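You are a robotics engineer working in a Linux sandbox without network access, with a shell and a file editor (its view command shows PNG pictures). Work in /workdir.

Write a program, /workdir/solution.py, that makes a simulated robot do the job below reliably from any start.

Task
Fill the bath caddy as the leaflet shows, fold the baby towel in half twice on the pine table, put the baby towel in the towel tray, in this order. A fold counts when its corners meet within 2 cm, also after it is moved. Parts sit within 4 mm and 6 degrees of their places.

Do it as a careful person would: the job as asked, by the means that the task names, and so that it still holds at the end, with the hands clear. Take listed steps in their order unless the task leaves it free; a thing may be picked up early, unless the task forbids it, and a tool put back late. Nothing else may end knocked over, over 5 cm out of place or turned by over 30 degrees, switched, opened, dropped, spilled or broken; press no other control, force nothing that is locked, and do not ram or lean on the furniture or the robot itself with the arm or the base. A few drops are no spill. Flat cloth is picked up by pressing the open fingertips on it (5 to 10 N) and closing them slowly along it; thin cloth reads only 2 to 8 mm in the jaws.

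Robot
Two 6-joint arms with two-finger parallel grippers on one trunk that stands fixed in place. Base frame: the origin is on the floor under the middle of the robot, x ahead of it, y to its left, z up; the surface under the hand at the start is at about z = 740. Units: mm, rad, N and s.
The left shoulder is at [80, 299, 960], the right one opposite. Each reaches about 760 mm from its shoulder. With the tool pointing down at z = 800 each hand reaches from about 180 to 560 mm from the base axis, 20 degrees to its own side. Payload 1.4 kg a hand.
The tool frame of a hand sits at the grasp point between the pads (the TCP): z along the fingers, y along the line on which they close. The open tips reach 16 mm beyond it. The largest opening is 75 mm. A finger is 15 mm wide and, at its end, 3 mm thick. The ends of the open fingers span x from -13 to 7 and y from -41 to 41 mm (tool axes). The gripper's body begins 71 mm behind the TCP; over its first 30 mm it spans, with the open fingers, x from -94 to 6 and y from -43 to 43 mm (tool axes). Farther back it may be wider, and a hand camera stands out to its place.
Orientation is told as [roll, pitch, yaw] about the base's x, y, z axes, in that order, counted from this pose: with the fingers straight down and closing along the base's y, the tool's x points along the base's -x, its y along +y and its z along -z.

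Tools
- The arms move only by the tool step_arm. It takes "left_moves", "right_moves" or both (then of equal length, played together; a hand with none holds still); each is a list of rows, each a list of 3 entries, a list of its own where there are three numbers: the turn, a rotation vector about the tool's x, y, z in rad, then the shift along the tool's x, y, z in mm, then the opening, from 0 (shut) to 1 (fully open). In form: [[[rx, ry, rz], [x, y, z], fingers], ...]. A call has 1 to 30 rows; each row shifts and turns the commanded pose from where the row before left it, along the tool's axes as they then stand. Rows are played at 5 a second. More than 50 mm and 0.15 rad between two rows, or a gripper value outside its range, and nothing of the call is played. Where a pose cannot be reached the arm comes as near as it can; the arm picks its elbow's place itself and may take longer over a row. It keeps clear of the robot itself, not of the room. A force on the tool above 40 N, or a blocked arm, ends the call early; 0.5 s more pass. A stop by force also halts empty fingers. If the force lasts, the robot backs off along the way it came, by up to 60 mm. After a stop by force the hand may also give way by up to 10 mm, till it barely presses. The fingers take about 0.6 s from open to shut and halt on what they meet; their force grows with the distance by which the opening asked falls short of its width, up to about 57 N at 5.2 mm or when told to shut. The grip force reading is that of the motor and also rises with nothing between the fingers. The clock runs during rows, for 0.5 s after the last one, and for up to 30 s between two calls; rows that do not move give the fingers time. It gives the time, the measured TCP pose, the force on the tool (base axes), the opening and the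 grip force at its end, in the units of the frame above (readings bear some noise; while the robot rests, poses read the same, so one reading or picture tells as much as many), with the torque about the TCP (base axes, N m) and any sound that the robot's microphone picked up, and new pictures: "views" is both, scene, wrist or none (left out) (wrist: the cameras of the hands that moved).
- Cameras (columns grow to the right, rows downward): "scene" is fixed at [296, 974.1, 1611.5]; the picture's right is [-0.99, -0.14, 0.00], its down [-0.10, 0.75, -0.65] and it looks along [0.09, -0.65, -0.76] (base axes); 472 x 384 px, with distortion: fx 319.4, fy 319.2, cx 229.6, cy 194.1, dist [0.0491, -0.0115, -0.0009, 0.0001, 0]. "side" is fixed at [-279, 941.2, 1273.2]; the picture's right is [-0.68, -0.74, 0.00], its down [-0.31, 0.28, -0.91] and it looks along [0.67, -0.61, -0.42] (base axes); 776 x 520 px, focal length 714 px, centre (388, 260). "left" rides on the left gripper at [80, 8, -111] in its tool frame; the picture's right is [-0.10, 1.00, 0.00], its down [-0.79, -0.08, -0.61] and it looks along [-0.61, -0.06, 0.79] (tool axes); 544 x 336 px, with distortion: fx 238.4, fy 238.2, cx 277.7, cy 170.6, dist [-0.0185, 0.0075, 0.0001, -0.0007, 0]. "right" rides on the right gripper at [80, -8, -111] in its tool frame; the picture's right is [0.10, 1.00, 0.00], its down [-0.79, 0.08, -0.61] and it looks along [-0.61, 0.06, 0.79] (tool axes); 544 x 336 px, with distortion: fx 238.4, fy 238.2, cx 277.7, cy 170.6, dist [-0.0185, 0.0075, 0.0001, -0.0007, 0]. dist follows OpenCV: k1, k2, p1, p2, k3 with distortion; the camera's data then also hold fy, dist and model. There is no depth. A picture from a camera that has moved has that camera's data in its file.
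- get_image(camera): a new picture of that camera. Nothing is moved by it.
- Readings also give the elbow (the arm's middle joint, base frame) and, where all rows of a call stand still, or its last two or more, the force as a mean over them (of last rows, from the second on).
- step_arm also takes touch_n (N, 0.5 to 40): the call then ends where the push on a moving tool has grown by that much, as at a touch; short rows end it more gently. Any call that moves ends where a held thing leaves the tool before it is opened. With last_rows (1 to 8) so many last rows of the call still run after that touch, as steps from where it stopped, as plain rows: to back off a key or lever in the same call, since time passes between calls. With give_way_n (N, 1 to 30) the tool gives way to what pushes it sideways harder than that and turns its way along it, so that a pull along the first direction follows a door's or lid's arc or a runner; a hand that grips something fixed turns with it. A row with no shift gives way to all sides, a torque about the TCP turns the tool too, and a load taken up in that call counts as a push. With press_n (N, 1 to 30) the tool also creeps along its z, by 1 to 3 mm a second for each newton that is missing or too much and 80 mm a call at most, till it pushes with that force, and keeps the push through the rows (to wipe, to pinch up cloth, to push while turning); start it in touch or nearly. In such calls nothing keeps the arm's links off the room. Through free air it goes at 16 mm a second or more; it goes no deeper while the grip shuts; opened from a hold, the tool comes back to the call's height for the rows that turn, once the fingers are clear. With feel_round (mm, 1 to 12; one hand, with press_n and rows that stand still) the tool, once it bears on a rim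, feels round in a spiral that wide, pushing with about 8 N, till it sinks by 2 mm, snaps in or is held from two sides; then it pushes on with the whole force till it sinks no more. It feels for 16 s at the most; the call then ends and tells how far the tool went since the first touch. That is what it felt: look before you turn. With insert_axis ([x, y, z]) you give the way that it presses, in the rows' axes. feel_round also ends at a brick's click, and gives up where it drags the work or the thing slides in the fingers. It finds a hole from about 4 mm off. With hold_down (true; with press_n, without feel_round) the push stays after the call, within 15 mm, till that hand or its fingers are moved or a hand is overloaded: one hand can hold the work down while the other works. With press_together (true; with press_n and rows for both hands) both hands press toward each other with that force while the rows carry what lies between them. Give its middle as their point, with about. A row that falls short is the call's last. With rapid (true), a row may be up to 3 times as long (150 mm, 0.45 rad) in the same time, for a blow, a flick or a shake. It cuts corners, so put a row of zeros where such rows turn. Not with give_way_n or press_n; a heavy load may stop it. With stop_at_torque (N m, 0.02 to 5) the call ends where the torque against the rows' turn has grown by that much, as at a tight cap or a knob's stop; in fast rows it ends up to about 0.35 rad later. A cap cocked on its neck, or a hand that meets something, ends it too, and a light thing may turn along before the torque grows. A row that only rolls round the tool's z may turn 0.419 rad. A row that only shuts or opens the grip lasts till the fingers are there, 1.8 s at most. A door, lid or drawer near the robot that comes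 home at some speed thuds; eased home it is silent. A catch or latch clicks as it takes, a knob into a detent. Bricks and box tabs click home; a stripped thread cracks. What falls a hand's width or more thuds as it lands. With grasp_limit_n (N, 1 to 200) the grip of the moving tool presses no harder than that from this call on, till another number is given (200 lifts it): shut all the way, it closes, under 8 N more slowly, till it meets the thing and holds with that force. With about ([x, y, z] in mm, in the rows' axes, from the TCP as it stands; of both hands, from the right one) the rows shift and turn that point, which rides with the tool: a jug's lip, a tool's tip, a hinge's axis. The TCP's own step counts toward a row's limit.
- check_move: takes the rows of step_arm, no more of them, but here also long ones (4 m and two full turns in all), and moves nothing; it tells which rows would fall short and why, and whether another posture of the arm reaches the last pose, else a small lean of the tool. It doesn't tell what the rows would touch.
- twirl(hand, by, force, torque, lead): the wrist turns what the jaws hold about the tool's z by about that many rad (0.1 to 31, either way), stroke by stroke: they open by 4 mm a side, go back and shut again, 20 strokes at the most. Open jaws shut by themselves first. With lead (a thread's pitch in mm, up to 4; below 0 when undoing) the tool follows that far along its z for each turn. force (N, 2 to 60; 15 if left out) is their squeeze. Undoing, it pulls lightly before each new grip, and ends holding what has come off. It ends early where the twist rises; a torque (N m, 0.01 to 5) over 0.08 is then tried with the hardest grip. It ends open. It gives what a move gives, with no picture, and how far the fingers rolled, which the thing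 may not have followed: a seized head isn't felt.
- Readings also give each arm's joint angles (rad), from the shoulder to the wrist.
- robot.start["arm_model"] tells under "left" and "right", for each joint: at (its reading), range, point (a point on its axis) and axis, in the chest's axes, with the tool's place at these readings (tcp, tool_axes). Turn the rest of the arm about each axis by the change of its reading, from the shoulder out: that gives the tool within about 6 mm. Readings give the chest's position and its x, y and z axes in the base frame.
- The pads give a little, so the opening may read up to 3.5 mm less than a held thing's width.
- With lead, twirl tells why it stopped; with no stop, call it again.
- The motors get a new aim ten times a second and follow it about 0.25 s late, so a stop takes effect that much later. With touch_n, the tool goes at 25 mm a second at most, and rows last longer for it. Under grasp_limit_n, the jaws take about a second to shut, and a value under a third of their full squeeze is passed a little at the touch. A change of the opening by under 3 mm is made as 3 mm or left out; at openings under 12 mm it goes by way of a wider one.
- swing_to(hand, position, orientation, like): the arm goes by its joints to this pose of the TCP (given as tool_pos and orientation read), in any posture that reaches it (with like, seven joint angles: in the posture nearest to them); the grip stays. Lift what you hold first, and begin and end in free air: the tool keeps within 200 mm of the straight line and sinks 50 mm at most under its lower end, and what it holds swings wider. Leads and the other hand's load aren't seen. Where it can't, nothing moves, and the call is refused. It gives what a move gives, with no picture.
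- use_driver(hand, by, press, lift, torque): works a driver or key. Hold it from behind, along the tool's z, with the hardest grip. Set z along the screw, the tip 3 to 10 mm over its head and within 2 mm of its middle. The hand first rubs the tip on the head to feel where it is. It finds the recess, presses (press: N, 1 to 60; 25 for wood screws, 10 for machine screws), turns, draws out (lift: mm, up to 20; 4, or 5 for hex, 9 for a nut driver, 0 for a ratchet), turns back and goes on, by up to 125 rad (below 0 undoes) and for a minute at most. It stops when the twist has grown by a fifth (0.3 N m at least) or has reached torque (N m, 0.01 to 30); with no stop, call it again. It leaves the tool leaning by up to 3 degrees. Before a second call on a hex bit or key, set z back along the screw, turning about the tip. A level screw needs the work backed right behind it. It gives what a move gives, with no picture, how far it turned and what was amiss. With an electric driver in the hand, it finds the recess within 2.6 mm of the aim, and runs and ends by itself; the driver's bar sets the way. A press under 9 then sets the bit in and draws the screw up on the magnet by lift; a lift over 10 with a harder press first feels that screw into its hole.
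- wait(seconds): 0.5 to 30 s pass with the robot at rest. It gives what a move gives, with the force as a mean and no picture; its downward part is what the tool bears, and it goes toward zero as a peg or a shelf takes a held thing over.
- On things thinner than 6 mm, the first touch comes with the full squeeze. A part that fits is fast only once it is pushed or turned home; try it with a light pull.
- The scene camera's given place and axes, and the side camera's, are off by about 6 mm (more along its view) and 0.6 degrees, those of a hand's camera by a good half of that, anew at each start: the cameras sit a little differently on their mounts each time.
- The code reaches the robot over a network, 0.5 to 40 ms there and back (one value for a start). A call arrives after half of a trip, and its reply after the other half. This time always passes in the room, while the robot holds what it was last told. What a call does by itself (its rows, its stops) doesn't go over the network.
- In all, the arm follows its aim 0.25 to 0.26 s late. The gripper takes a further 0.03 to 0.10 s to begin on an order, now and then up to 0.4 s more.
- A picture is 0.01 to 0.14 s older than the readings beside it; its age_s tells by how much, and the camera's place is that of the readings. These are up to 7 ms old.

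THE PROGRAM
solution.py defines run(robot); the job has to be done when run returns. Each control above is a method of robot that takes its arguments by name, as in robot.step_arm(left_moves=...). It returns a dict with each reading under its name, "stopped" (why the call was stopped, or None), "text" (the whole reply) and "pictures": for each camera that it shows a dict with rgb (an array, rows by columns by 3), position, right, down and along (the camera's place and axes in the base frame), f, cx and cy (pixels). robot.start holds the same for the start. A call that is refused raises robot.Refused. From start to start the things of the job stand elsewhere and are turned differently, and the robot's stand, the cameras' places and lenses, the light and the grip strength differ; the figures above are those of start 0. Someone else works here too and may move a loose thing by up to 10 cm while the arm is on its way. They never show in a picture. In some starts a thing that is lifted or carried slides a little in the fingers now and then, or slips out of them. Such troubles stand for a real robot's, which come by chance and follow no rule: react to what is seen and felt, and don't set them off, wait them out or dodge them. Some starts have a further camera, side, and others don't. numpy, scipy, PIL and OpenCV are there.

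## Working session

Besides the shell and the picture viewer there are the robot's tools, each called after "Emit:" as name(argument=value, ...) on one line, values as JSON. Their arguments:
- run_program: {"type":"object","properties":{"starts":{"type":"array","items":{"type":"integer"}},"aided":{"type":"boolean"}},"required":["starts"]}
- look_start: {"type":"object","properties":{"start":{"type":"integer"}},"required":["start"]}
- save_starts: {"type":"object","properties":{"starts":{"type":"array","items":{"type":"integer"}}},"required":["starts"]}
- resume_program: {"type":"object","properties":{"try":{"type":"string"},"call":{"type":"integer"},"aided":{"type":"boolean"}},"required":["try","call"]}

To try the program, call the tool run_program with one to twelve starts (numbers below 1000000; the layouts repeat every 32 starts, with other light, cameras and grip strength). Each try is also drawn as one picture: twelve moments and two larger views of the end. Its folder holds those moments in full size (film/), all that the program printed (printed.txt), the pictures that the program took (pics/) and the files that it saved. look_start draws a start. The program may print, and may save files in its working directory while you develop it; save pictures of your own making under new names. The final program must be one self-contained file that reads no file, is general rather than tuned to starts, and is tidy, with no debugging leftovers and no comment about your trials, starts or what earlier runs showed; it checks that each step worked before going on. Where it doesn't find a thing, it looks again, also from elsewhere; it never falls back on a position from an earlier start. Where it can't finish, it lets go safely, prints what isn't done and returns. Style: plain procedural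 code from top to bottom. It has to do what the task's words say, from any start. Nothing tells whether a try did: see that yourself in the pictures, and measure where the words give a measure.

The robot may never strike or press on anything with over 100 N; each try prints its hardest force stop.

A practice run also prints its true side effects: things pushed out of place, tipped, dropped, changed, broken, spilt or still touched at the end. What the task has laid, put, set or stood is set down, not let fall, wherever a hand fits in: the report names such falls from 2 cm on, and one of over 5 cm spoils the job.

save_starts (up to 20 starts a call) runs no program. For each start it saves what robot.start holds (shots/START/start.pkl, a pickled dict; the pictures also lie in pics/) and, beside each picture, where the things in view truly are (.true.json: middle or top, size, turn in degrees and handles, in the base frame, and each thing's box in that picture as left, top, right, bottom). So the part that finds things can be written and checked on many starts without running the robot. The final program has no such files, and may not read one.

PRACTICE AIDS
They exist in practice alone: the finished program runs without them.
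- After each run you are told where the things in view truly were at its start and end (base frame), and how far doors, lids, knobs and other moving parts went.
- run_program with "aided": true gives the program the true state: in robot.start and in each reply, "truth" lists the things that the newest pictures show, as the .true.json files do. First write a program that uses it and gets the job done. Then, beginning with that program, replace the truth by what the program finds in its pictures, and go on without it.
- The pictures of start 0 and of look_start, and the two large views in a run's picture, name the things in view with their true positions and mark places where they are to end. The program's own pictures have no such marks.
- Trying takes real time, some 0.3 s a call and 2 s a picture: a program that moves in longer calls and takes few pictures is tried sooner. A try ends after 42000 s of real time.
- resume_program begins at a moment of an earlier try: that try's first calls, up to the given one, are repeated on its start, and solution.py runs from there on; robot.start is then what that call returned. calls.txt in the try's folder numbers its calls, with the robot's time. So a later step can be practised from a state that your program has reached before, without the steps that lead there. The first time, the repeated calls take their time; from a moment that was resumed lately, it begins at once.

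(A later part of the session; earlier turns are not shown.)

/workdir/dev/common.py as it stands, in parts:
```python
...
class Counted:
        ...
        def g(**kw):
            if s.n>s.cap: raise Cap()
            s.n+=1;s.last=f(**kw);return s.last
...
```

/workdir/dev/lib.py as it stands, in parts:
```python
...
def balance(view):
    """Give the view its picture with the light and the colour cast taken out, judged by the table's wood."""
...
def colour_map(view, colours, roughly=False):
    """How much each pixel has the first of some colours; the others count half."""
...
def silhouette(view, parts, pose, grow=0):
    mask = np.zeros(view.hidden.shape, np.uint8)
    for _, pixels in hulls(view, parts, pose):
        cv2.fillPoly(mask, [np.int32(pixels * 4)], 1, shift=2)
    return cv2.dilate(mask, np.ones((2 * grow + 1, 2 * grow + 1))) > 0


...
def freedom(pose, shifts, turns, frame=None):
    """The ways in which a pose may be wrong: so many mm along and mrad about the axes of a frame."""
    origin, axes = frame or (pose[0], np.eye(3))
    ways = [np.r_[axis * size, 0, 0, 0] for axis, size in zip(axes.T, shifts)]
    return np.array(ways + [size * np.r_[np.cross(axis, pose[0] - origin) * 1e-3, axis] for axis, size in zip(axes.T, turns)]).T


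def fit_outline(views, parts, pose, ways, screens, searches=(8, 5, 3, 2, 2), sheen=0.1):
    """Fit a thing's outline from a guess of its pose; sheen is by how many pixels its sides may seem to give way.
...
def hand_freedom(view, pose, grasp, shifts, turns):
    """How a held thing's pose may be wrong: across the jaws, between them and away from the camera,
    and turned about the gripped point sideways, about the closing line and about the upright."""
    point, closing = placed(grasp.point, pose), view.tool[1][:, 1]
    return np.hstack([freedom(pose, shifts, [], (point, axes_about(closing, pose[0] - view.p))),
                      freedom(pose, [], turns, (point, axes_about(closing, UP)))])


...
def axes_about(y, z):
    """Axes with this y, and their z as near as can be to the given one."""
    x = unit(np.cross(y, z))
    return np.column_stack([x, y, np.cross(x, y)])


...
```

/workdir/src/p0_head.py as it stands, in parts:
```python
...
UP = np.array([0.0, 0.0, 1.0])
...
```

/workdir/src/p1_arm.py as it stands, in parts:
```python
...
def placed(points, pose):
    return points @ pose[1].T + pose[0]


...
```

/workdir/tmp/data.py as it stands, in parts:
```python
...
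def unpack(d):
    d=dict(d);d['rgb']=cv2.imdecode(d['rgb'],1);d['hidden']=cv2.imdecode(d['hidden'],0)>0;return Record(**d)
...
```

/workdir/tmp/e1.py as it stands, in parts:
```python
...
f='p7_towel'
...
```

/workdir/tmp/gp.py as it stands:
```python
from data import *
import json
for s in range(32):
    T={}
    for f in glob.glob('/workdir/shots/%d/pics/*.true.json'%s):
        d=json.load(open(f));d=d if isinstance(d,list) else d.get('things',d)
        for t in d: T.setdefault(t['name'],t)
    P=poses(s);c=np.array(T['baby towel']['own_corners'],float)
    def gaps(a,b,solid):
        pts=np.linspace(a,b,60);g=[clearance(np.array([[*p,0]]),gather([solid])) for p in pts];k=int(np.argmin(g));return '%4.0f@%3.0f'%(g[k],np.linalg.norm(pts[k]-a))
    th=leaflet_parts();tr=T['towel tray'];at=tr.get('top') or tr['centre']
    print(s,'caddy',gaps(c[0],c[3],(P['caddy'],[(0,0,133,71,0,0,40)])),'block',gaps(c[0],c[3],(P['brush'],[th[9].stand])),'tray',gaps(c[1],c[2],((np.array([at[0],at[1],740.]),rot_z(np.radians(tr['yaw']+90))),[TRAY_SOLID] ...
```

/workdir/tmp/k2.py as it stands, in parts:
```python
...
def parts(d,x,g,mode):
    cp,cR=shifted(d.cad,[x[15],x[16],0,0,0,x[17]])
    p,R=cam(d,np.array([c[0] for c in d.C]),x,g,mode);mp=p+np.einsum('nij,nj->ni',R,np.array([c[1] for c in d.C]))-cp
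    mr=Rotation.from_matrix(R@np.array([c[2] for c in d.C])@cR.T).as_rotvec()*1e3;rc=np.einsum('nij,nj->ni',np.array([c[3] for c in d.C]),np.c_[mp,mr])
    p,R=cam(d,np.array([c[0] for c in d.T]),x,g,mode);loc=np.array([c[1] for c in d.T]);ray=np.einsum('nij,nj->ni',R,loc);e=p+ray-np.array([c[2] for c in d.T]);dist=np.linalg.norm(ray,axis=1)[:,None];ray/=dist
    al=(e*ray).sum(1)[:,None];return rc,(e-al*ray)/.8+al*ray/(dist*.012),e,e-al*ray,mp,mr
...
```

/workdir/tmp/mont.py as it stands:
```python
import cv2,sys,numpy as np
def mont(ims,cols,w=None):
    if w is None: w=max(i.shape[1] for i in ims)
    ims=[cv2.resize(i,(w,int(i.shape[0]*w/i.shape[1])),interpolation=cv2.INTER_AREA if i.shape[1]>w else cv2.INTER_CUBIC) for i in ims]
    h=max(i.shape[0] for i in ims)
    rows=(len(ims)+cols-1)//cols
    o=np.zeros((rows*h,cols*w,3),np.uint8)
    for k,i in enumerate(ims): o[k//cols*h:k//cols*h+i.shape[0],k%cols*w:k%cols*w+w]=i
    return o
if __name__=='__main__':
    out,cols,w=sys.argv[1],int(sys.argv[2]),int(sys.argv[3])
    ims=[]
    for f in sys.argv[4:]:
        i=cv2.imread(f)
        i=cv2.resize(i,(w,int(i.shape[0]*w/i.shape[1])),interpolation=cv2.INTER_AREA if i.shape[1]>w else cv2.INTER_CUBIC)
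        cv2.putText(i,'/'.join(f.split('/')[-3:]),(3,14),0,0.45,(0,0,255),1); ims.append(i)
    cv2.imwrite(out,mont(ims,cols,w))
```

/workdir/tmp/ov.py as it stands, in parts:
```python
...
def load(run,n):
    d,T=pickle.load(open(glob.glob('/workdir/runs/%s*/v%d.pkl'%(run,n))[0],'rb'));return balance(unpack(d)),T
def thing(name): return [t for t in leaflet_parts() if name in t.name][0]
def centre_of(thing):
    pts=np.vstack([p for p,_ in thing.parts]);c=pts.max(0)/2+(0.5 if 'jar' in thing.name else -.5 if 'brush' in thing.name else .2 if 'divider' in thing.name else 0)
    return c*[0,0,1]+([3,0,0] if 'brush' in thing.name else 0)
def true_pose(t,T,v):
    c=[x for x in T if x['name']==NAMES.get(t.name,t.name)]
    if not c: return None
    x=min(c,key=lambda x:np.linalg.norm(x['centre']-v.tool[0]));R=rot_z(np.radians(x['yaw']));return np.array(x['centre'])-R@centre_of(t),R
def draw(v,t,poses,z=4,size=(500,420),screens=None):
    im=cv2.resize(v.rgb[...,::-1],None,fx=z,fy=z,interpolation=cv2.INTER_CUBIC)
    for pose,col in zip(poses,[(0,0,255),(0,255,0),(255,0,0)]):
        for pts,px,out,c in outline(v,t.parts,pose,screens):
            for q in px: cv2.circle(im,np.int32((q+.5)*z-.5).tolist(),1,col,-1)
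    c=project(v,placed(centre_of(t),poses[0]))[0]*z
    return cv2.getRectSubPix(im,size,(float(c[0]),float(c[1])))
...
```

```bash
cd /workdir
grep -n "^==\|^PLAN\|RECOVER\|SITS\|FINAL\|SLID" runs/078_start15/log.txt | cut -c1-185 | sed -n '1,200p' | awk 'NR>=24' | cut -d: -f2- ; grep -A9 "STAGE 2" runs/078_start9/log.txt | cut -c1-200; sed -n '798,803p' runs/078_start9/calls.txt
```

```text
PLAN 410 bath foam bottle final c2 (1, 2) l0.7 [576.8 607.8 742.2]
 SITS 455 bath foam bottle True s0.66 n113 (array([0.2, 1.4, 0.9]), -137, 't0') TRUE off [-0.7 -0.7 -0.5] yaw 0 tilt 0
== shampoo bottle mark 455
PLAN 455 shampoo bottle final c0 (0, 4) l0.2 [360.3 628.  741.1]
 SITS 496 shampoo bottle True s0.90 n80 (array([1.6, 0.1, 0.2]), -107, 't1') TRUE off [ 1.1 -0.8  0. ] yaw 0 tilt 0
== body milk bottle mark 496
PLAN 496 body milk bottle final c1 (0, 3) l0.4 [521.1 537.3 742.4]
 SITS 544 body milk bottle True s0.59 n63 (array([-1. , -1.4,  1.1]), -59, 't1') TRUE off [1.4 1.5 0. ] yaw 0 tilt 0
== massage oil bottle mark 544
PLAN 544 massage oil bottle final c1 (0, 2) l0.5 [490.6 627.4 743.7]
  SLID 562 ['s0.38 n97', 's0.57 n90'] e0,1,27 t4/1 d [ 7.4 -0.1  5.7] [ 1.8 61.6 -3.3] w 23.2
  SLID 572 ['s0.50 n94', 's0.70 n96'] e-3,-1,22 t3/2 d [4.2 0.7 1. ] [-9.  45.7 16.7] w 23.2
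RECOVER 607 massage oil bottle it slipped out of the fingers [377.9 425.6 855.5] [([381.0, 425.0, 813.0], 2, 24.0)]
PLAN 630 massage oil bottle final c4 (1, 2) l0.0 [383.3 422.6 740.4]
 SITS 680 massage oil bottle True s0.71 n54 (array([ 0.5, -0.5, -0. ]), -105, 't1') TRUE off [-0. -0.  0.] yaw 0 tilt 0
== hairbrush mark 680
PLAN 680 hairbrush final c9 (0, 6) l0.0 [231.5 216.9 743.8]
 SITS 724 hairbrush False s0.71 n56 (array([-1.1, -2.5,  0.1]), -59, 't1') TRUE off [-1.6 -1.9 -0. ] yaw -60 tilt 0
PLAN 724 hairbrush final c1 (0, 18) l0.2 [444.4 487.5 746.1]
 SITS 742 hairbrush True s0.69 n69 (array([-0.8, -0.5,  0.1]), -3, 't0') TRUE off [-1.1  1.  -0. ] yaw -2 tilt 0
== thermometer mark 742
PLAN 742 thermometer final c0 (0, 23) l0.1 [288.7 243.1 745.2]
RECOVER 1245 thermometer it did not go into its place [289.7 245.1 871.5] [([351.0, 275.0, 747.0], 90, -148.0)]
PLAN 1265 thermometer final c0 (0, 20) l0.0 [319.3 237.2 747.6]
STAGE 2 777
TRAY 781 [ 497.  -274.2] yaw 20.8 (array([3. , 2.8]), np.float64(-0.2))
 EDGE 781 [380.1 -60.1] yaw 0.6 half 91.3 moved [4.  0.3] true []
 EDGE 787 [381.  -59.1] yaw -0.9 half 91.3 moved [ 1.  -0.9] true []
TRAY none 787
 GRIP 790 [8.7] [-0.1] r s0.30 d c0.3 [('r', array([-2.7,  3.3,  0.5]), array([10.4, 29.2]))]
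SNAP grip 791 [459  68 749 461  97 743 474  67 758 460  74 743] 780.0 0.27
 CARRY 792 [('r', 8.7, array([-2.3, 10.9, -1. ]), array([10.4, 29.2]))]
SNAP carry 793 [452  28 749 454  58 743 465  28 759 452  35 743] 783.0 0.28
 CARRY 794 [('r', 8.4, array([1.7, 2.3, 1.5]), array([-1.1, 31. ]))]
798 1197.9 s step_arm
799 1197.9 s get_image
800 1199.3 s step_arm
801 1201.0 s step_arm
802 1201.8 s swing_to
803 1201.8 s get_image
```

```bash
cd /workdir && sed -n '/^== thermometer/,$p' runs/078_start15/log.txt | cut -c1-150 | head -42; echo ...; sed -n '/^== thermometer/,$p' runs/078_start15/log.txt | grep SINK | awk '{printf "%s:%s ",$2,$4}'; echo; sed -n '/^== massage oil/,/^== hairbrush/p' runs/078_start15/log.txt | cut -c1-150 | head -30; cat tmp/ov.py
```

```text
== thermometer mark 742
PLAN 742 thermometer final c0 (0, 23) l0.1 [288.7 243.1 745.2]
  refit 745 thermometer 0.83 s0.83 n39 e-0,-0,0 t0/0
  refit 748 thermometer 0.84 s0.84 n46 e0,-1,-0 t0/0
  move 749 [ 0.2  1.9 -1.1]
  refit 751 thermometer 0.81 s0.81 n61 e-0,-1,1 t0/0
 picked 755 True w 11.6 ['s0.74 n18'] [-0. -0. -0.]
  hand 758 ['s0.63 n49', 's0.72 n54'] e-0,-1,16 t0/8 d [ 0.9 -0.6  0.3] [ 4.6  3.7 -0.5] w 12.0
  caddy cs0.92 n66 (array([-2. , -1.9,  1.2]), array([ 2. , -2.6, -5.1]))
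  hand 761 ['s0.59 n48', 's0.65 n56'] e-1,2,19 t0/7 d [ 0.9 -0.4  0.1] [ 2.4  5.8 -0.3] w 12.0
  caddy cs0.93 n77 (array([ 1. ,  3.1, -0.9]), array([-0.3,  1.9,  4. ]))
  hand 764 ['s0.60 n47', 's0.70 n54'] e1,2,18 t0/7 d [ 0.6 -0.5  0.2] [ 3.1  2.9 -0.3] w 12.0
  caddy cs0.94 n76 (array([ 0.2, -1.3,  0.1]), array([1.3, 7.5, 0.6]))
  move 768 [-1.2 -3.8 -0.1]
  hand 770 ['s0.63 n48', 's0.69 n54'] e0,2,19 t1/6 d [ 0.7 -0.3  0.2] [ 1.5  3.9 -0.2] w 12.0
  caddy cs0.96 n74 (array([0. , 1. , 0.6]), array([ 0.6, -2. ,  2.9]))
  move 774 [-1.4 -1.7 -1.9]
  SINK 786 h 17.4 miss [-0.4 -0.8 -0.5] at [0.8 0.2] end [ 1.  -0.3]
  SINK 789 h 14.0 miss [0. 0. 0.] at [-0.4  0.5] end [-0.4  1.1]
  hand 792 ['s0.63 n47', 's0.68 n52'] e0,-0,19 t1/5 d [ 0.6 -0.3  0.2] [ 1.   3.1 -0.1] w 12.0
  caddy cs0.99 n75 (array([-0.4, -1.3, -1.1]), array([ 2.3,  2.8, -6. ]))
  AIM [-1.3 -2.7  5. ] 1
  move 796 [0.5 1.6 1.1]
  move 800 [0.8 1.9 0.6]
  SINK 811 h 22.9 miss [ 0.1  0.2 -0.2] at [-0.4 -0.6] end [-0.3 -0.6]
  SINK 814 h 19.6 miss [0. 0. 0.] at [0.2 0.3] end [0.3 0.2]
  hand 817 ['s0.65 n47', 's0.73 n53'] e0,0,18 t1/5 d [ 0.7 -0.2  0.2] [ 0.8  3.5 -0.1] w 12.0
  caddy cs0.97 n74 (array([-0.1,  0. , -0.2]), array([-0.7,  2. ,  1.9]))
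  AIM [-1.3 -2.8  5.2] 2
  SINK 825 h 23.0 miss [-0.5  0.7  0.1] at [-0.2 -1.1] end [-0.3 -0.9]
  SINK 828 h 19.9 miss [0. 0. 0.] at [ 0.7 -0.1] end [0.9 0. ]
  hand 831 ['s0.65 n47', 's0.73 n50'] e-0,-0,18 t1/5 d [ 0.6 -0.2  0.1] [-0.3  3.  -0. ] w 12.0
  caddy cs0.99 n72 (array([-0.3,  0.6, -0.1]), array([-0. ,  1.5,  1.4]))
  AIM [0.4 0.4 1.1] 3
  move 835 [-1.6 -0.5 -2.2]
  SINK 847 h 19.0 miss [-1.  -0.3 -0.3] at [1.2 0.5] end [1.2 0.4]
  SINK 850 h 15.8 miss [0. 0. 0.] at [0.1 0.2] end [0.2 0.3]
  hand 853 ['s0.65 n48', 's0.67 n51'] e0,0,18 t1/4 d [ 0.6 -0.2  0.2] [ 0.7  2.8 -0.1] w 12.0
  caddy cs0.99 n75 (array([ 0.2, -0.1,  0.1]), array([-0.2, -1.7,  0. ]))
  AIM [-1.4 -3.8  5.9] 4
  move 857 [0.9 1.9 0.4]
  move 861 [1.1 1.7 0.2]
...
786:17.4 789:14.0 811:22.9 814:19.6 825:23.0 828:19.9 847:19.0 850:15.8 872:23.9 875:20.6 897:23.3 900:20.2 917:23.6 920:20.5 943:18.3 946:15.0 968:24.4 971:21.1 987:24.0 990:20.8 1013:17.9 1016:14.6 1037:24.3 1040:21.4 1061:24.1 1064:21.0 1076:24.5 1079:21.0 1104:17.1 1107:13.9 1118:21.2 1121:18.0 1132:22.0 1143:22.1 1163:18.8 1166:15.6 1177:22.6 1190:22.5 1208:20.8 1211:17.7 1225:40.0 1243:0.7 
== massage oil bottle mark 544
PLAN 544 massage oil bottle final c1 (0, 2) l0.5 [490.6 627.4 743.7]
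  refit 547 massage oil bottle 0.98 s0.98 n105 e0,1,3 t0/0
  refit 550 massage oil bottle 0.98 s0.98 n117 e-1,1,3 t0/0
  refit 553 massage oil bottle 0.93 s0.93 n142 e-0,1,3 t0/0
 picked 559 True w 28.8 ['s0.98 n66'] [0.6 1.  0.1]
  SLID 562 ['s0.38 n97', 's0.57 n90'] e0,1,27 t4/1 d [ 7.4 -0.1  5.7] [ 1.8 61.6 -3.3] w 23.2
  caddy cs0.00 n0 (array([0., 0., 0.]), array([0., 0., 0.]))
  hand 566 ['s0.47 n93', 's0.56 n95'] e-3,-1,26 t0/3 d [ 0.1 -0.1 -0.3] [-2.9  1.3  2. ] w 23.2
  caddy cs0.96 n119 (array([1. , 0.5, 1. ]), array([ 0.5, -1.6, 20.4]))
  move 570 [2.6 2.  1.1]
  SLID 572 ['s0.50 n94', 's0.70 n96'] e-3,-1,22 t3/2 d [4.2 0.7 1. ] [-9.  45.7 16.7] w 23.2
  caddy cs0.97 n112 (array([-0.2, -0.2,  0.1]), array([-0.1,  0. ,  2.8]))
  move 576 [5.3 1.5 3.1]
  move 580 [5.1 1.4 1.5]
  SINK 587 h 21.6 miss [5.1 1.4 1.5] at [-4.5 -1.1] end [-0.8 -0.2]
  SINK 590 h 18.0 miss [0. 0. 0.] at [4.1 0.5] end [4.9 1.1]
  hand 593 ['s0.47 n100', 's0.50 n106'] e-0,-0,21 t0/1 d [ 0.8 -0.6 -0.3] [ 5.1  5.6 -3.7] w 23.2
  caddy cs0.95 n114 (array([ 0.3,  0.2, -0.8]), array([ 3.5, -1.2, -3. ]))
  AIM [-3.3 -0.3  3.6] 1
  SINK 601 h 25.2 miss [ 0.3  0.8 -0.7] at [-0.7 -0.5] end [-0.7  0.1]
  SINK 604 h 22.2 miss [0. 0. 0.] at [0.7 0.1] end [ 1.2 -0.2]
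RECOVER 607 massage oil bottle it slipped out of the fingers [377.9 425.6 855.5] [([381.0, 425.0, 813.0], 2, 24.0)]
  SINK 611 h 89.1 miss [0. 0. 0.] at [-0.2 -0.1] end [-0.2 -0.1]
survey 630 [('massa', 'e3,-1,-6 t0/0'), ('hairb', 'e-0,-2,-1 y0 t0/0'), ('therm', 'e-2,1,0 t0/0')] [670. 380. 740.]
PLAN 630 massage oil bottle final c4 (1, 2) l0.0 [383.3 422.6 740.4]
  refit 634 massage oil bottle 0.67 s0.67 n56 e-0,1,1 t0/0
  move 636 [-1.3  1.3  1.2]
  refit 638 massage oil bottle 0.78 s0.78 n66 e1,1,0 t0/0
 picked 642 True w 22.8 ['s0.87 n52'] [0.5 1.9 0.2]
from data import *
from mont import mont
NAMES={'first divider':'caddy divider','second divider':'caddy divider','soap':'baby soap','duck':'little duck','thermometer':'bath thermometer','hairbrush':'baby hairbrush'}
def load(run,n):
    d,T=pickle.load(open(glob.glob('/workdir/runs/%s*/v%d.pkl'%(run,n))[0],'rb'));return balance(unpack(d)),T
def thing(name): return [t for t in leaflet_parts() if name in t.name][0]
def centre_of(thing):
    pts=np.vstack([p for p,_ in thing.parts]);c=pts.max(0)/2+(0.5 if 'jar' in thing.name else -.5 if 'brush' in thing.name else .2 if 'divider' in thing.name else 0)
    return c*[0,0,1]+([3,0,0] if 'brush' in thing.name else 0)
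def true_pose(t,T,v):
    c=[x for x in T if x['name']==NAMES.get(t.name,t.name)]
    if not c: return None
    x=min(c,key=lambda x:np.linalg.norm(x['centre']-v.tool[0]));R=rot_z(np.radians(x['yaw']));return np.array(x['centre'])-R@centre_of(t),R
def draw(v,t,poses,z=4,size=(500,420),screens=None):
    im=cv2.resize(v.rgb[...,::-1],None,fx=z,fy=z,interpolation=cv2.INTER_CUBIC)
    for pose,col in zip(poses,[(0,0,255),(0,255,0),(255,0,0)]):
        for pts,px,out,c in outline(v,t.parts,pose,screens):
            for q in px: cv2.circle(im,np.int32((q+.5)*z-.5).tolist(),1,col,-1)
    c=project(v,placed(centre_of(t),poses[0]))[0]*z
    return cv2.getRectSubPix(im,size,(float(c[0]),float(c[1])))
if __name__=='__main__':
    ims=[]
    for a in sys.argv[2:]:
        n,name=a.split(':');v,T=load(sys.argv[1],int(n));t=thing(name);p=true_pose(t,T,v)
        f=fit_outline([v],t.parts,p,freedom(p,[5,5,3],[5,5,50]),None)
        print(a,f[0][0]-p[0],f[1:]);ims.append(draw(v,t,[p,f[0]]))
    cv2.imwrite('/workdir/tmp/a.png',mont(ims,4))
```

```bash
cd /workdir && sed -n '4,42p;77,164p' src/p3_see.py; sed -n '63,142p' src/p4_things.py
```

```text
WOOD = np.float32([0.8, 0.675, 0.49])
HUES = {"yellow": (49, 9, 0.62), "orange": (21, 9, 0.66), "red": (0, 9, 0.52), "pink": (341, 11, 0.34),
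        "lilac": (295, 50, 0.14), "blue": (216, 11, 0.42), "sky": (196, 14, 0.25), "teal": (165, 28, 0.24),
        "green": (108, 24, 0.42), "purple": (267, 22, 0.17), "beech": (32, 7, 0.47), "pine": (35, 9, 0.24)}


def ramp(values, middle, width):
    return np.clip((values - middle) / width + 0.5, 0, 1)


def balance(view):
    """Give the view its picture with the light and the colour cast taken out, judged by the table's wood."""
    soft = cv2.GaussianBlur(view.rgb.astype(np.float32), (0, 0), 0.6) / 255
    hue, saturation, value = cv2.split(cv2.cvtColor(soft, cv2.COLOR_RGB2HSV))
    wood = (hue > 22) & (hue < 48) & (saturation > 0.25) & (saturation < 0.62) & (value > 0.25) & ~view.hidden
    if (wood & (value < 0.97)).sum() > 1500:
        wood &= value < 0.97
    wood &= value > 0.8 * np.percentile(value[wood], 60) if wood.sum() > 500 else False
    view.image = soft * (WOOD / np.median(soft[wood], 0) if wood.any() else 1)
    view.hsv, view.maps = cv2.split(cv2.cvtColor(view.image, cv2.COLOR_RGB2HSV)), {}
    return view


def colour_map(view, colours, roughly=False):
    """How much each pixel has the first of some colours; the others count half."""
    if (colours, roughly) not in view.maps:
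        hue, saturation, value = view.hsv
        if " " in colours:
            first, other = colours.split(" ", 1)
            chart = np.maximum(colour_map(view, first, roughly), 0.5 * colour_map(view, other))
        elif colours == "white":
            chart = ramp(-saturation, -0.28 if roughly else -0.2, 0.1) * ramp(value, 0.42, 0.15)
        else:
            middle, width, least = np.multiply(HUES[colours], (1, 1, 0.55)) + (0, 20, 0) if roughly else HUES[colours]
            chart = ramp(-np.abs(wrap(hue - middle, 360)), -width, 6) * ramp(saturation, least, 0.12) * ramp(value, 0.14, 0.08)
        view.maps[colours, roughly] = chart.astype(np.float32)
    return view.maps[colours, roughly]

def hulls(view, parts, pose):
    """For each part, the corner points that bound it in the picture, and their pixels."""
    found = []
    for points, _ in parts:
        local = (placed(points, pose) - view.p) @ view.R
        order = cv2.convexHull(np.float32(local[:, :2] / np.maximum(local[:, 2:], 1)), returnPoints=False)[:, 0]
        found.append((points[order], project(view, placed(points[order], pose))))
    return found


def silhouette(view, parts, pose, grow=0):
    mask = np.zeros(view.hidden.shape, np.uint8)
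    for _, pixels in hulls(view, parts, pose):
        cv2.fillPoly(mask, [np.int32(pixels * 4)], 1, shift=2)
    return cv2.dilate(mask, np.ones((2 * grow + 1, 2 * grow + 1))) > 0


def outline(view, parts, pose, screens):
    """For each part, points along the edges that it shows, their pixels, the way out of it and its colours."""
    parts = facing(view, parts, pose)
    rims = hulls(view, parts, pose)
    depths = [np.linalg.norm(placed(points.mean(0), pose) - view.p) for points, _ in parts]
    edges = []
    for k, (points, pixels) in enumerate(rims):
        points, pixels = np.vstack([points, points[:1]]), np.vstack([pixels, pixels[:1]])
        run = np.r_[0, np.cumsum(np.linalg.norm(np.diff(pixels, axis=0), axis=1) + 1e-6)]
        at = np.linspace(0, run[-1], int(np.clip(run[-1] / 2.5, 12, 160)), endpoint=False)
        points, before, after = (np.column_stack([np.interp(at + lead, run, axis, period=run[-1]) for axis in points.T])
                                 for lead in (0, -0.7, 0.7))
        pixels = project(view, placed(points, pose))
        along = project(view, placed(after, pose)) - project(view, placed(before, pose))
        outward = along[:, ::-1] * [1, -1] / (np.linalg.norm(along, axis=1)[:, None] + 1e-9)
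        keep = in_sight(view, pixels, 4) & ~screened(view.p, placed(points, pose), screens)
        for j, (_, other) in enumerate(rims):
            if j != k and (depths[j] < depths[k] or parts[j][1] == parts[k][1]):
                keep &= np.array([cv2.pointPolygonTest(np.float32(other), spot, True) < -0.8 for spot in pixels.tolist()])
        edges.append((points[keep], pixels[keep], outward[keep], parts[k][1]))
    return edges


def find_edges(view, colours, pixels, outward, search):
    """How far out from each pixel the picture shows the edge of a part, and how sure that is (0 to 1)."""
    offsets = np.arange(-search - 3, search + 3.01, 0.5)
    spots = pixels[:, None] + offsets[:, None] * outward[:, None]
    along = outward[:, None, ::-1] * [1, -1]
    profiles = sum(sample(view.image, spots + k * along) for k in (-1, 0, 1)) / 3
    change = np.linalg.norm(profiles[:, 7:-3] - profiles[:, 3:-7], axis=2)
    colour = np.array([sample(colour_map(view, colours), spots), 0.5 * sample(colour_map(view, colours, True), spots)])
    fitting = 0.15 + np.clip(np.maximum(colour[..., :-10], 0.8 * colour[..., 3:-7]) - colour[..., 10:], 0, 0.85).max(0)
    worth = np.minimum(change / 0.12, 1) * fitting
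    peak = np.zeros(change.shape, bool)
    peak[:, 1:-1] = (change[:, 1:-1] >= change[:, :-2]) & (change[:, 1:-1] > change[:, 2:])
    k = (peak * worth * (1 + change) * (1 - 0.3 * np.abs(offsets[5:-5]) / search)).argmax(1).clip(1, change.shape[1] - 2)
    i = np.arange(len(k))
    a, b, c = change[i, k - 1], change[i, k], change[i, k + 1]
    return offsets[5 + k] + 0.25 * np.clip((a - c) / (a - 2 * b + c - 1e-6), -1, 1), (peak * worth)[i, k]


def freedom(pose, shifts, turns, frame=None):
    """The ways in which a pose may be wrong: so many mm along and mrad about the axes of a frame."""
    origin, axes = frame or (pose[0], np.eye(3))
    ways = [np.r_[axis * size, 0, 0, 0] for axis, size in zip(axes.T, shifts)]
    return np.array(ways + [size * np.r_[np.cross(axis, pose[0] - origin) * 1e-3, axis] for axis, size in zip(axes.T, turns)]).T


def fit_outline(views, parts, pose, ways, screens, searches=(8, 5, 3, 2, 2), sheen=0.1):
    """Fit a thing's outline from a guess of its pose; sheen is by how many pixels its sides may seem to give way.
    Gives the pose, the share of the outline in sight that the pictures bear out, and the number of points in sight."""
    change = np.zeros(8)
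    for search in searches:
        at = shifted(pose, ways @ change[:6])
        rows, gaps, weights, plain = [], [], [], []
        for view in views:
            for points, pixels, outward, colours in outline(view, parts, at, screens):
                if len(points):
                    found, sure = find_edges(view, colours, pixels, outward, search)
                    moves = [((project(view, placed(points, shifted(at, 0.05 * e))) - pixels) * outward).sum(1) / 0.05 for e in np.eye(6)]
                    rows.append(np.c_[np.column_stack(moves) @ ways, np.full(len(sure), 0.3), sheen * outward[:, 0] ** 2])
                    gaps.append(rows[-1][:, 6:] @ change[6:] - found)
                    weights.append(sure)
                    plain.append(np.full(len(sure), 0.3 if colours == "beech" else 1))
        if sum(map(len, gaps)) < 12:
            return pose, 0.0, 0
        J, gaps, weights = np.vstack(rows), np.concatenate(gaps), np.concatenate(weights)
        step = robust_step(J, gaps, max(search / 3.5, 0.55), np.eye(8), change, weights / 2)[0]
        change += step
    agree = (np.abs(gaps + J @ step) < 1.1) * np.minimum(weights / 0.4, 1)
    return shifted(pose, ways @ change[:6]), np.average(agree, weights=np.concatenate(plain)), len(agree)
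def is_upright(pose):
    return pose[1][2, 2] > 0.97


def probe_scores(views, probes, spots, turn):
    """How well points of known colours bear out each of some places, for a thing turned so."""
    total, count = np.zeros(len(spots)), np.full(len(spots), 0.4)
    for view in views:
        for points, colours in probes:
            pixels = project(view, spots[:, None] + points @ turn.T).reshape(len(spots), -1, 2)
            seen = in_sight(view, pixels) / (len(points) * len(probes))
            total += (sample(colour_map(view, colours), pixels) * seen).sum(1)
            count += seen.sum(1)
    return total / count


def grid(centre, half_x, half_y, step):
    return centre + np.array([[x, y, 0] for x in np.arange(-half_x, half_x + 1, step) for y in np.arange(-half_y, half_y + 1, step)])


def colour_spots(views, thing, height, known):
    """Places near which a picture shows a patch of the thing's colour, of about its size, each with that picture."""
    points, colours = thing.parts[0]
    size = np.sort(np.ptp(points, axis=0))[1:].prod()
    spots = []
    for view in views:
        patch = (colour_map(view, colours.split()[0]) > 0.5) & ~view.hidden
        _, _, stats, middles = cv2.connectedComponentsWithStats(cv2.morphologyEx(np.uint8(patch), cv2.MORPH_OPEN, np.ones((2, 2))))
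        for area, spot in zip(stats[1:, 4], on_level(view, middles, TABLE + height)[1:]):
            share = area * (np.linalg.norm(spot - view.p) / view.focal[0]) ** 2 / size
            if area > 14 and 0.06 < share < 5 and 130 < spot[0] < 860 and -150 < spot[1] < 1000:
                spots.append((min(share, 1) - screened(view.p, 3 * spot[None] - 2 * view.p, known)[0], spot, view))
    chosen = []
    for _, spot, view in sorted(spots, key=lambda item: -item[0]):
        if all(np.linalg.norm(spot - other) > 25 or view is not seen_in for other, seen_in in chosen):
            chosen.append((spot, view))
    return chosen[:18]


def colour_probes(thing):
    """Points spread through each part of a thing, with its colours."""
    random = np.random.default_rng(0)
    return [(random.dirichlet(np.full(len(points), 1.0 / len(points)), 30) @ points, colours) for points, colours in thing.parts]


def fit_resting(views, thing, pose, spread, screens, doubt=1):
    """Fit a resting thing in each picture; doubt is how far the cameras' heights and tilts may be off, in their usual errors.
    Gives the best picture's pose and share, the most points in sight, and how much all the pictures together speak for it."""
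    tilt, rise = (5 * doubt, 1.5 * doubt) if is_upright(pose) else (120, 4)
    fits = [fit_outline([view], thing.parts, pose, freedom(pose, [spread, spread, rise], [tilt, tilt, 150]), screens, (12, 8, 5, 3, 2, 2))
            for view in views if in_sight(view, project(view, placed(thing.points, pose))).any()]
    pose, share, _ = max(fits, key=lambda fit: (fit[1] - 0.3) * min(fit[2], 70), default=(pose, 0, 0))
    return Record(pose=pose, share=share, count=max((fit[2] for fit in fits), default=0),
                  support=sum((fit[1] - 0.3) * min(fit[2], 70) for fit in fits))


def search_thing(views, thing, tip, others, hints):
    """The best fit of a thing anywhere on the table, standing (tip is no turn) or tipped over, or None."""
    standing = tip[2, 2] > 0.9
    lift = thing.foot if standing else -(thing.points @ tip[2]).min()
    middle, solids = thing.parts[0][0].mean(0), gather(others)
    probes = colour_probes(thing)
    yaws = np.linspace(0, 2 * np.pi / (thing.alike if standing else 1), 1 if standing and thing.alike == YAWS else YAWS, endpoint=False)

    def is_free(pose):
        return clearance(np.array([[*placed(middle, pose), 0]]), solids) > 2

    guesses = []
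    for spot, view in colour_spots(views, thing, lift + middle @ tip[2], solids) + [(spot, None) for spot in hints]:
        options = []
        for turn in (rot_z(yaw) @ tip for yaw in yaws):
            spots = grid(np.r_[(spot - turn @ middle)[:2], TABLE + lift], *[21 if len(yaws) > 1 else 48] * 2, 3)
            scores = probe_scores(views, probes, spots, turn) + (probe_scores([view], probes, spots, turn) if view else 0.5)
            options.append((scores.max(), (spots[scores.argmax()], turn)))
        guesses += sorted((option for option in options if is_free(option[1])), key=lambda item: -item[0])[:3]
    fits = [fit_resting(views, thing, pose, 10, gather(others + [(pose, [thing.stand])]) if standing and thing.stand else solids)
            for score, pose in sorted(guesses, key=lambda item: -item[0])[:14] if score > 0.6]
    return max((fit for fit in fits if is_free(fit.pose) and fit.share > 0.45 and fit.support > 6), key=lambda fit: fit.support, default=None)
```

```bash
cd /workdir && cp -r src src_078 && cd tmp && cat > sl.py <<'E'
# offline test of slide detection: true pose raised by s as the believed grip
from ov import *
import re,time
def cases(run):
    name=None;k=0
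    for l in open('/workdir/runs/%s/log.txt'%run):
        m=re.match(r'PLAN \d+ (.*?) (final|\[).* \((\d+), (\d+)\) l',l)
        if m: name,num,k=m.group(1),int(m.group(3)),0
        m=re.match(r'  (hand|SLID) (\d+) ',l)
        if m:
            k+=1
            if k in(1,3): yield name,num,int(m.group(2))
def cover(view,thing,pose):
    inside=silhouette(view,thing.parts[:1],pose)&~view.hidden
    return (colour_map(view,thing.parts[0][1].split()[0])[inside]-0.4).sum(),inside.sum()
out=[]
for run in sys.argv[1:]:
    for name,num,n in cases(run):
        v,T=pickle.load(open('/workdir/runs/%s/v%d.pkl'%(run,n),'rb'));v=balance(unpack(v));t=thing(name);p=true_pose(t,T,v)
        if p is None: continue
        closing=v.tool[1][:,1];g=Record(point=np.array(t.grips[num][0],float))
        base=fit_outline([v],t.parts,p,hand_freedom(v,p,g,[4,4,1],[30,60,25]),None,(12,8,5,3,2,2),sheen=.5)
        p=base[0];jaws=placed(g.point,p),axes_about(closing,UP)
        for s in (0,7,15,26):
            pose=(p[0]+s*UP,p[1])
            firm=fit_outline([v],t.parts,pose,hand_freedom(v,pose,g,[1,.8,1],np.multiply(t.sway,(1,1.5,.4))),None,(5,3,2,2),sheen=.5)
            fits=[firm]
            for d in (0,10,20,30):
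                st=(pose[0]-d*UP,pose[1]);fits.append(fit_outline([v],t.parts,st,freedom(st,[1,.8,6],np.maximum(t.sway,(0,70,0)),jaws),None,(12,8,5,3,2,2),sheen=.5))
            out.append((run,name,n,s,[(f[0][0]-p[0],f[1],f[2],*cover(v,t,f[0])) for f in fits]))
pickle.dump(out,open('sl.pkl','wb'));print(len(out))
E
time python3 sl.py 078_start1 078_start7 078_start21 078_start24 078_start27 078_start5
cat > sl2.py <<'E'
import pickle,numpy as np,collections
out=pickle.load(open('sl.pkl','rb'))
for w,thr in ((0,.12),(.5,.12),(1,.12),(1,.18),(2,.2),(2,.3)):
    res=collections.defaultdict(list)
    for run,name,n,s,F in out:
        area=max(max(f[4] for f in F),300)
        sc=[f[1]*min(f[2]/max(F[0][2],1)+.3,1)+w*f[3]/area for f in F];k=int(np.argmax(sc[1:]))+1
        k=k if sc[k]>sc[0]+thr and F[k][1]>.45 else 0
        res[name.split()[-1],s].append((abs(F[k][0][2])<4.5) if s else k==0 or np.linalg.norm(F[k][0])<2.5)
    print(w,thr,' | '.join('%s %s'%(nm[:5],' '.join('%d'%(100*np.mean(res[nm,s])) for s in(0,7,15,26))) for nm in dict.fromkeys(k[0] for k in res)))
E
python3 sl2.py
```

```text
536
0 0.12 divid 100 8 66 100 | soap 100 92 100 100 | jar 100 91 100 100 | duck 100 100 100 100 | bottl 100 95 87 89 | hairb 100 91 100 100 | therm 100 100 100 100
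0.5 0.12 divid 100 8 75 100 | soap 100 92 100 100 | jar 100 91 100 100 | duck 100 100 100 100 | bottl 100 93 89 95 | hairb 100 91 91 100 | therm 100 100 100 100
1 0.12 divid 100 12 75 100 | soap 100 92 100 100 | jar 100 91 100 100 | duck 100 100 100 100 | bottl 100 93 91 95 | hairb 100 83 91 83 | therm 100 100 100 100
1 0.18 divid 100 4 66 100 | soap 100 92 100 100 | jar 100 83 100 100 | duck 100 91 100 100 | bottl 100 93 89 91 | hairb 100 83 75 83 | therm 100 100 100 100
2 0.2 divid 100 0 62 100 | soap 100 92 100 100 | jar 100 83 100 100 | duck 100 91 100 100 | bottl 100 93 89 95 | hairb 100 50 75 83 | therm 100 100 100 100
2 0.3 divid 100 0 45 100 | soap 100 78 100 100 | jar 100 41 100 100 | duck 100 91 100 100 | bottl 100 72 81 91 | hairb 100 33 66 83 | therm 100 100 100 100
real	0m41.313s
user	0m40.599s
sys	0m0.600s
```

```bash
cd /workdir/tmp && cat > sl3.py <<'E'
from ov import *
def cover(view,thing,pose):
    inside=silhouette(view,thing.parts[:1],pose)&~view.hidden
    return (colour_map(view,thing.parts[0][1].split()[0])[inside]-0.4).sum(),inside.sum()
ims=[]
for name,n,e in (('therm',758,(-1,0,16)),('therm',761,(-2,2,19)),('therm',792,(0,0,19)),('massage',562,(-2,1,33)),('massage',566,(-3,-1,33))):
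    v,T=load('078_start15',n);t=thing(name);p=true_pose(t,T,v);pose=(p[0]+e,p[1]);g=Record(point=np.array(t.grips[0][0],float));jaws=placed(g.point,pose),axes_about(v.tool[1][:,1],UP)
    fits=[fit_outline([v],t.parts,pose,hand_freedom(v,pose,g,[1,.8,1],np.multiply(t.sway,(1,1.5,.4))),None,(5,3,2,2),sheen=.5)]
    for d in (0,10,20,30):
        st=(pose[0]-d*UP,pose[1]);fits.append(fit_outline([v],t.parts,st,freedom(st,[1,.8,6],np.maximum(t.sway,(0,70,0)),jaws),None,(12,8,5,3,2,2),sheen=.5))
    print(name,n,[(np.round(placed(centre_of(t),f[0])-placed(centre_of(t),p)).astype(int).tolist(),round(np.degrees(np.arccos(f[0][1][2,2]))),round(f[1],2),f[2],*map(int,cover(v,t,f[0]))) for f in fits])
    ims.append(draw(v,t,[fits[0][0],fits[3][0]],size=(320,420)))
cv2.imwrite('a.png',mont(ims,5))
E
python3 sl3.py | sed 's/np.float64//g'
```

```text
therm 758 [([-2, 0, 16], 0, (0.65), 52, 117, 1155), ([-2, 0, 12], 4, (0.69), 55, 178, 1244), ([-3, 0, -1], 5, (0.96), 53, 321, 1233), ([-2, 0, -7], 2, (0.92), 53, 329, 1190), ([-1, 0, -14], 0, (0.93), 51, 310, 1136)]
therm 761 [([-1, 1, 19], 0, (0.59), 49, 243, 1880), ([-2, 0, 16], 7, (0.65), 56, 310, 2040), ([-2, -1, 5], 7, (0.91), 60, 478, 1841), ([-2, -1, 5], 6, (0.91), 60, 477, 1843), ([-1, 1, -12], 0, (0.82), 56, 306, 1353)]
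therm 792 [([0, 0, 19], 0, (0.6), 47, 217, 1820), ([0, -1, 16], 4, (0.68), 52, 241, 1911), ([-1, -2, 4], 5, (0.91), 57, 376, 1712), ([-1, -2, 4], 5, (0.9), 58, 375, 1713), ([0, 1, -13], 1, (0.78), 54, 174, 1274)]
massage 562 [([-2, -1, 32], 0, (0.41), 100, 877, 4390), ([-2, 0, 28], 3, (0.55), 92, 1072, 4484), ([-2, -1, 20], 2, (0.55), 95, 1347, 4506), ([-1, -1, 4], 0, (0.93), 107, 1646, 4728), ([-1, 0, 4], 0, (0.93), 107, 1654, 4708)]
massage 566 [([-3, -1, 33], 0, (0.42), 100, 676, 4540), ([-3, -1, 30], 3, (0.44), 107, 780, 4653), ([-3, -1, 23], 1, (0.54), 96, 990, 4538), ([-3, -1, 7], 0, (0.61), 119, 1212, 4966), ([-1, 0, 2], 3, (0.81), 108, 1341, 4643)]
```

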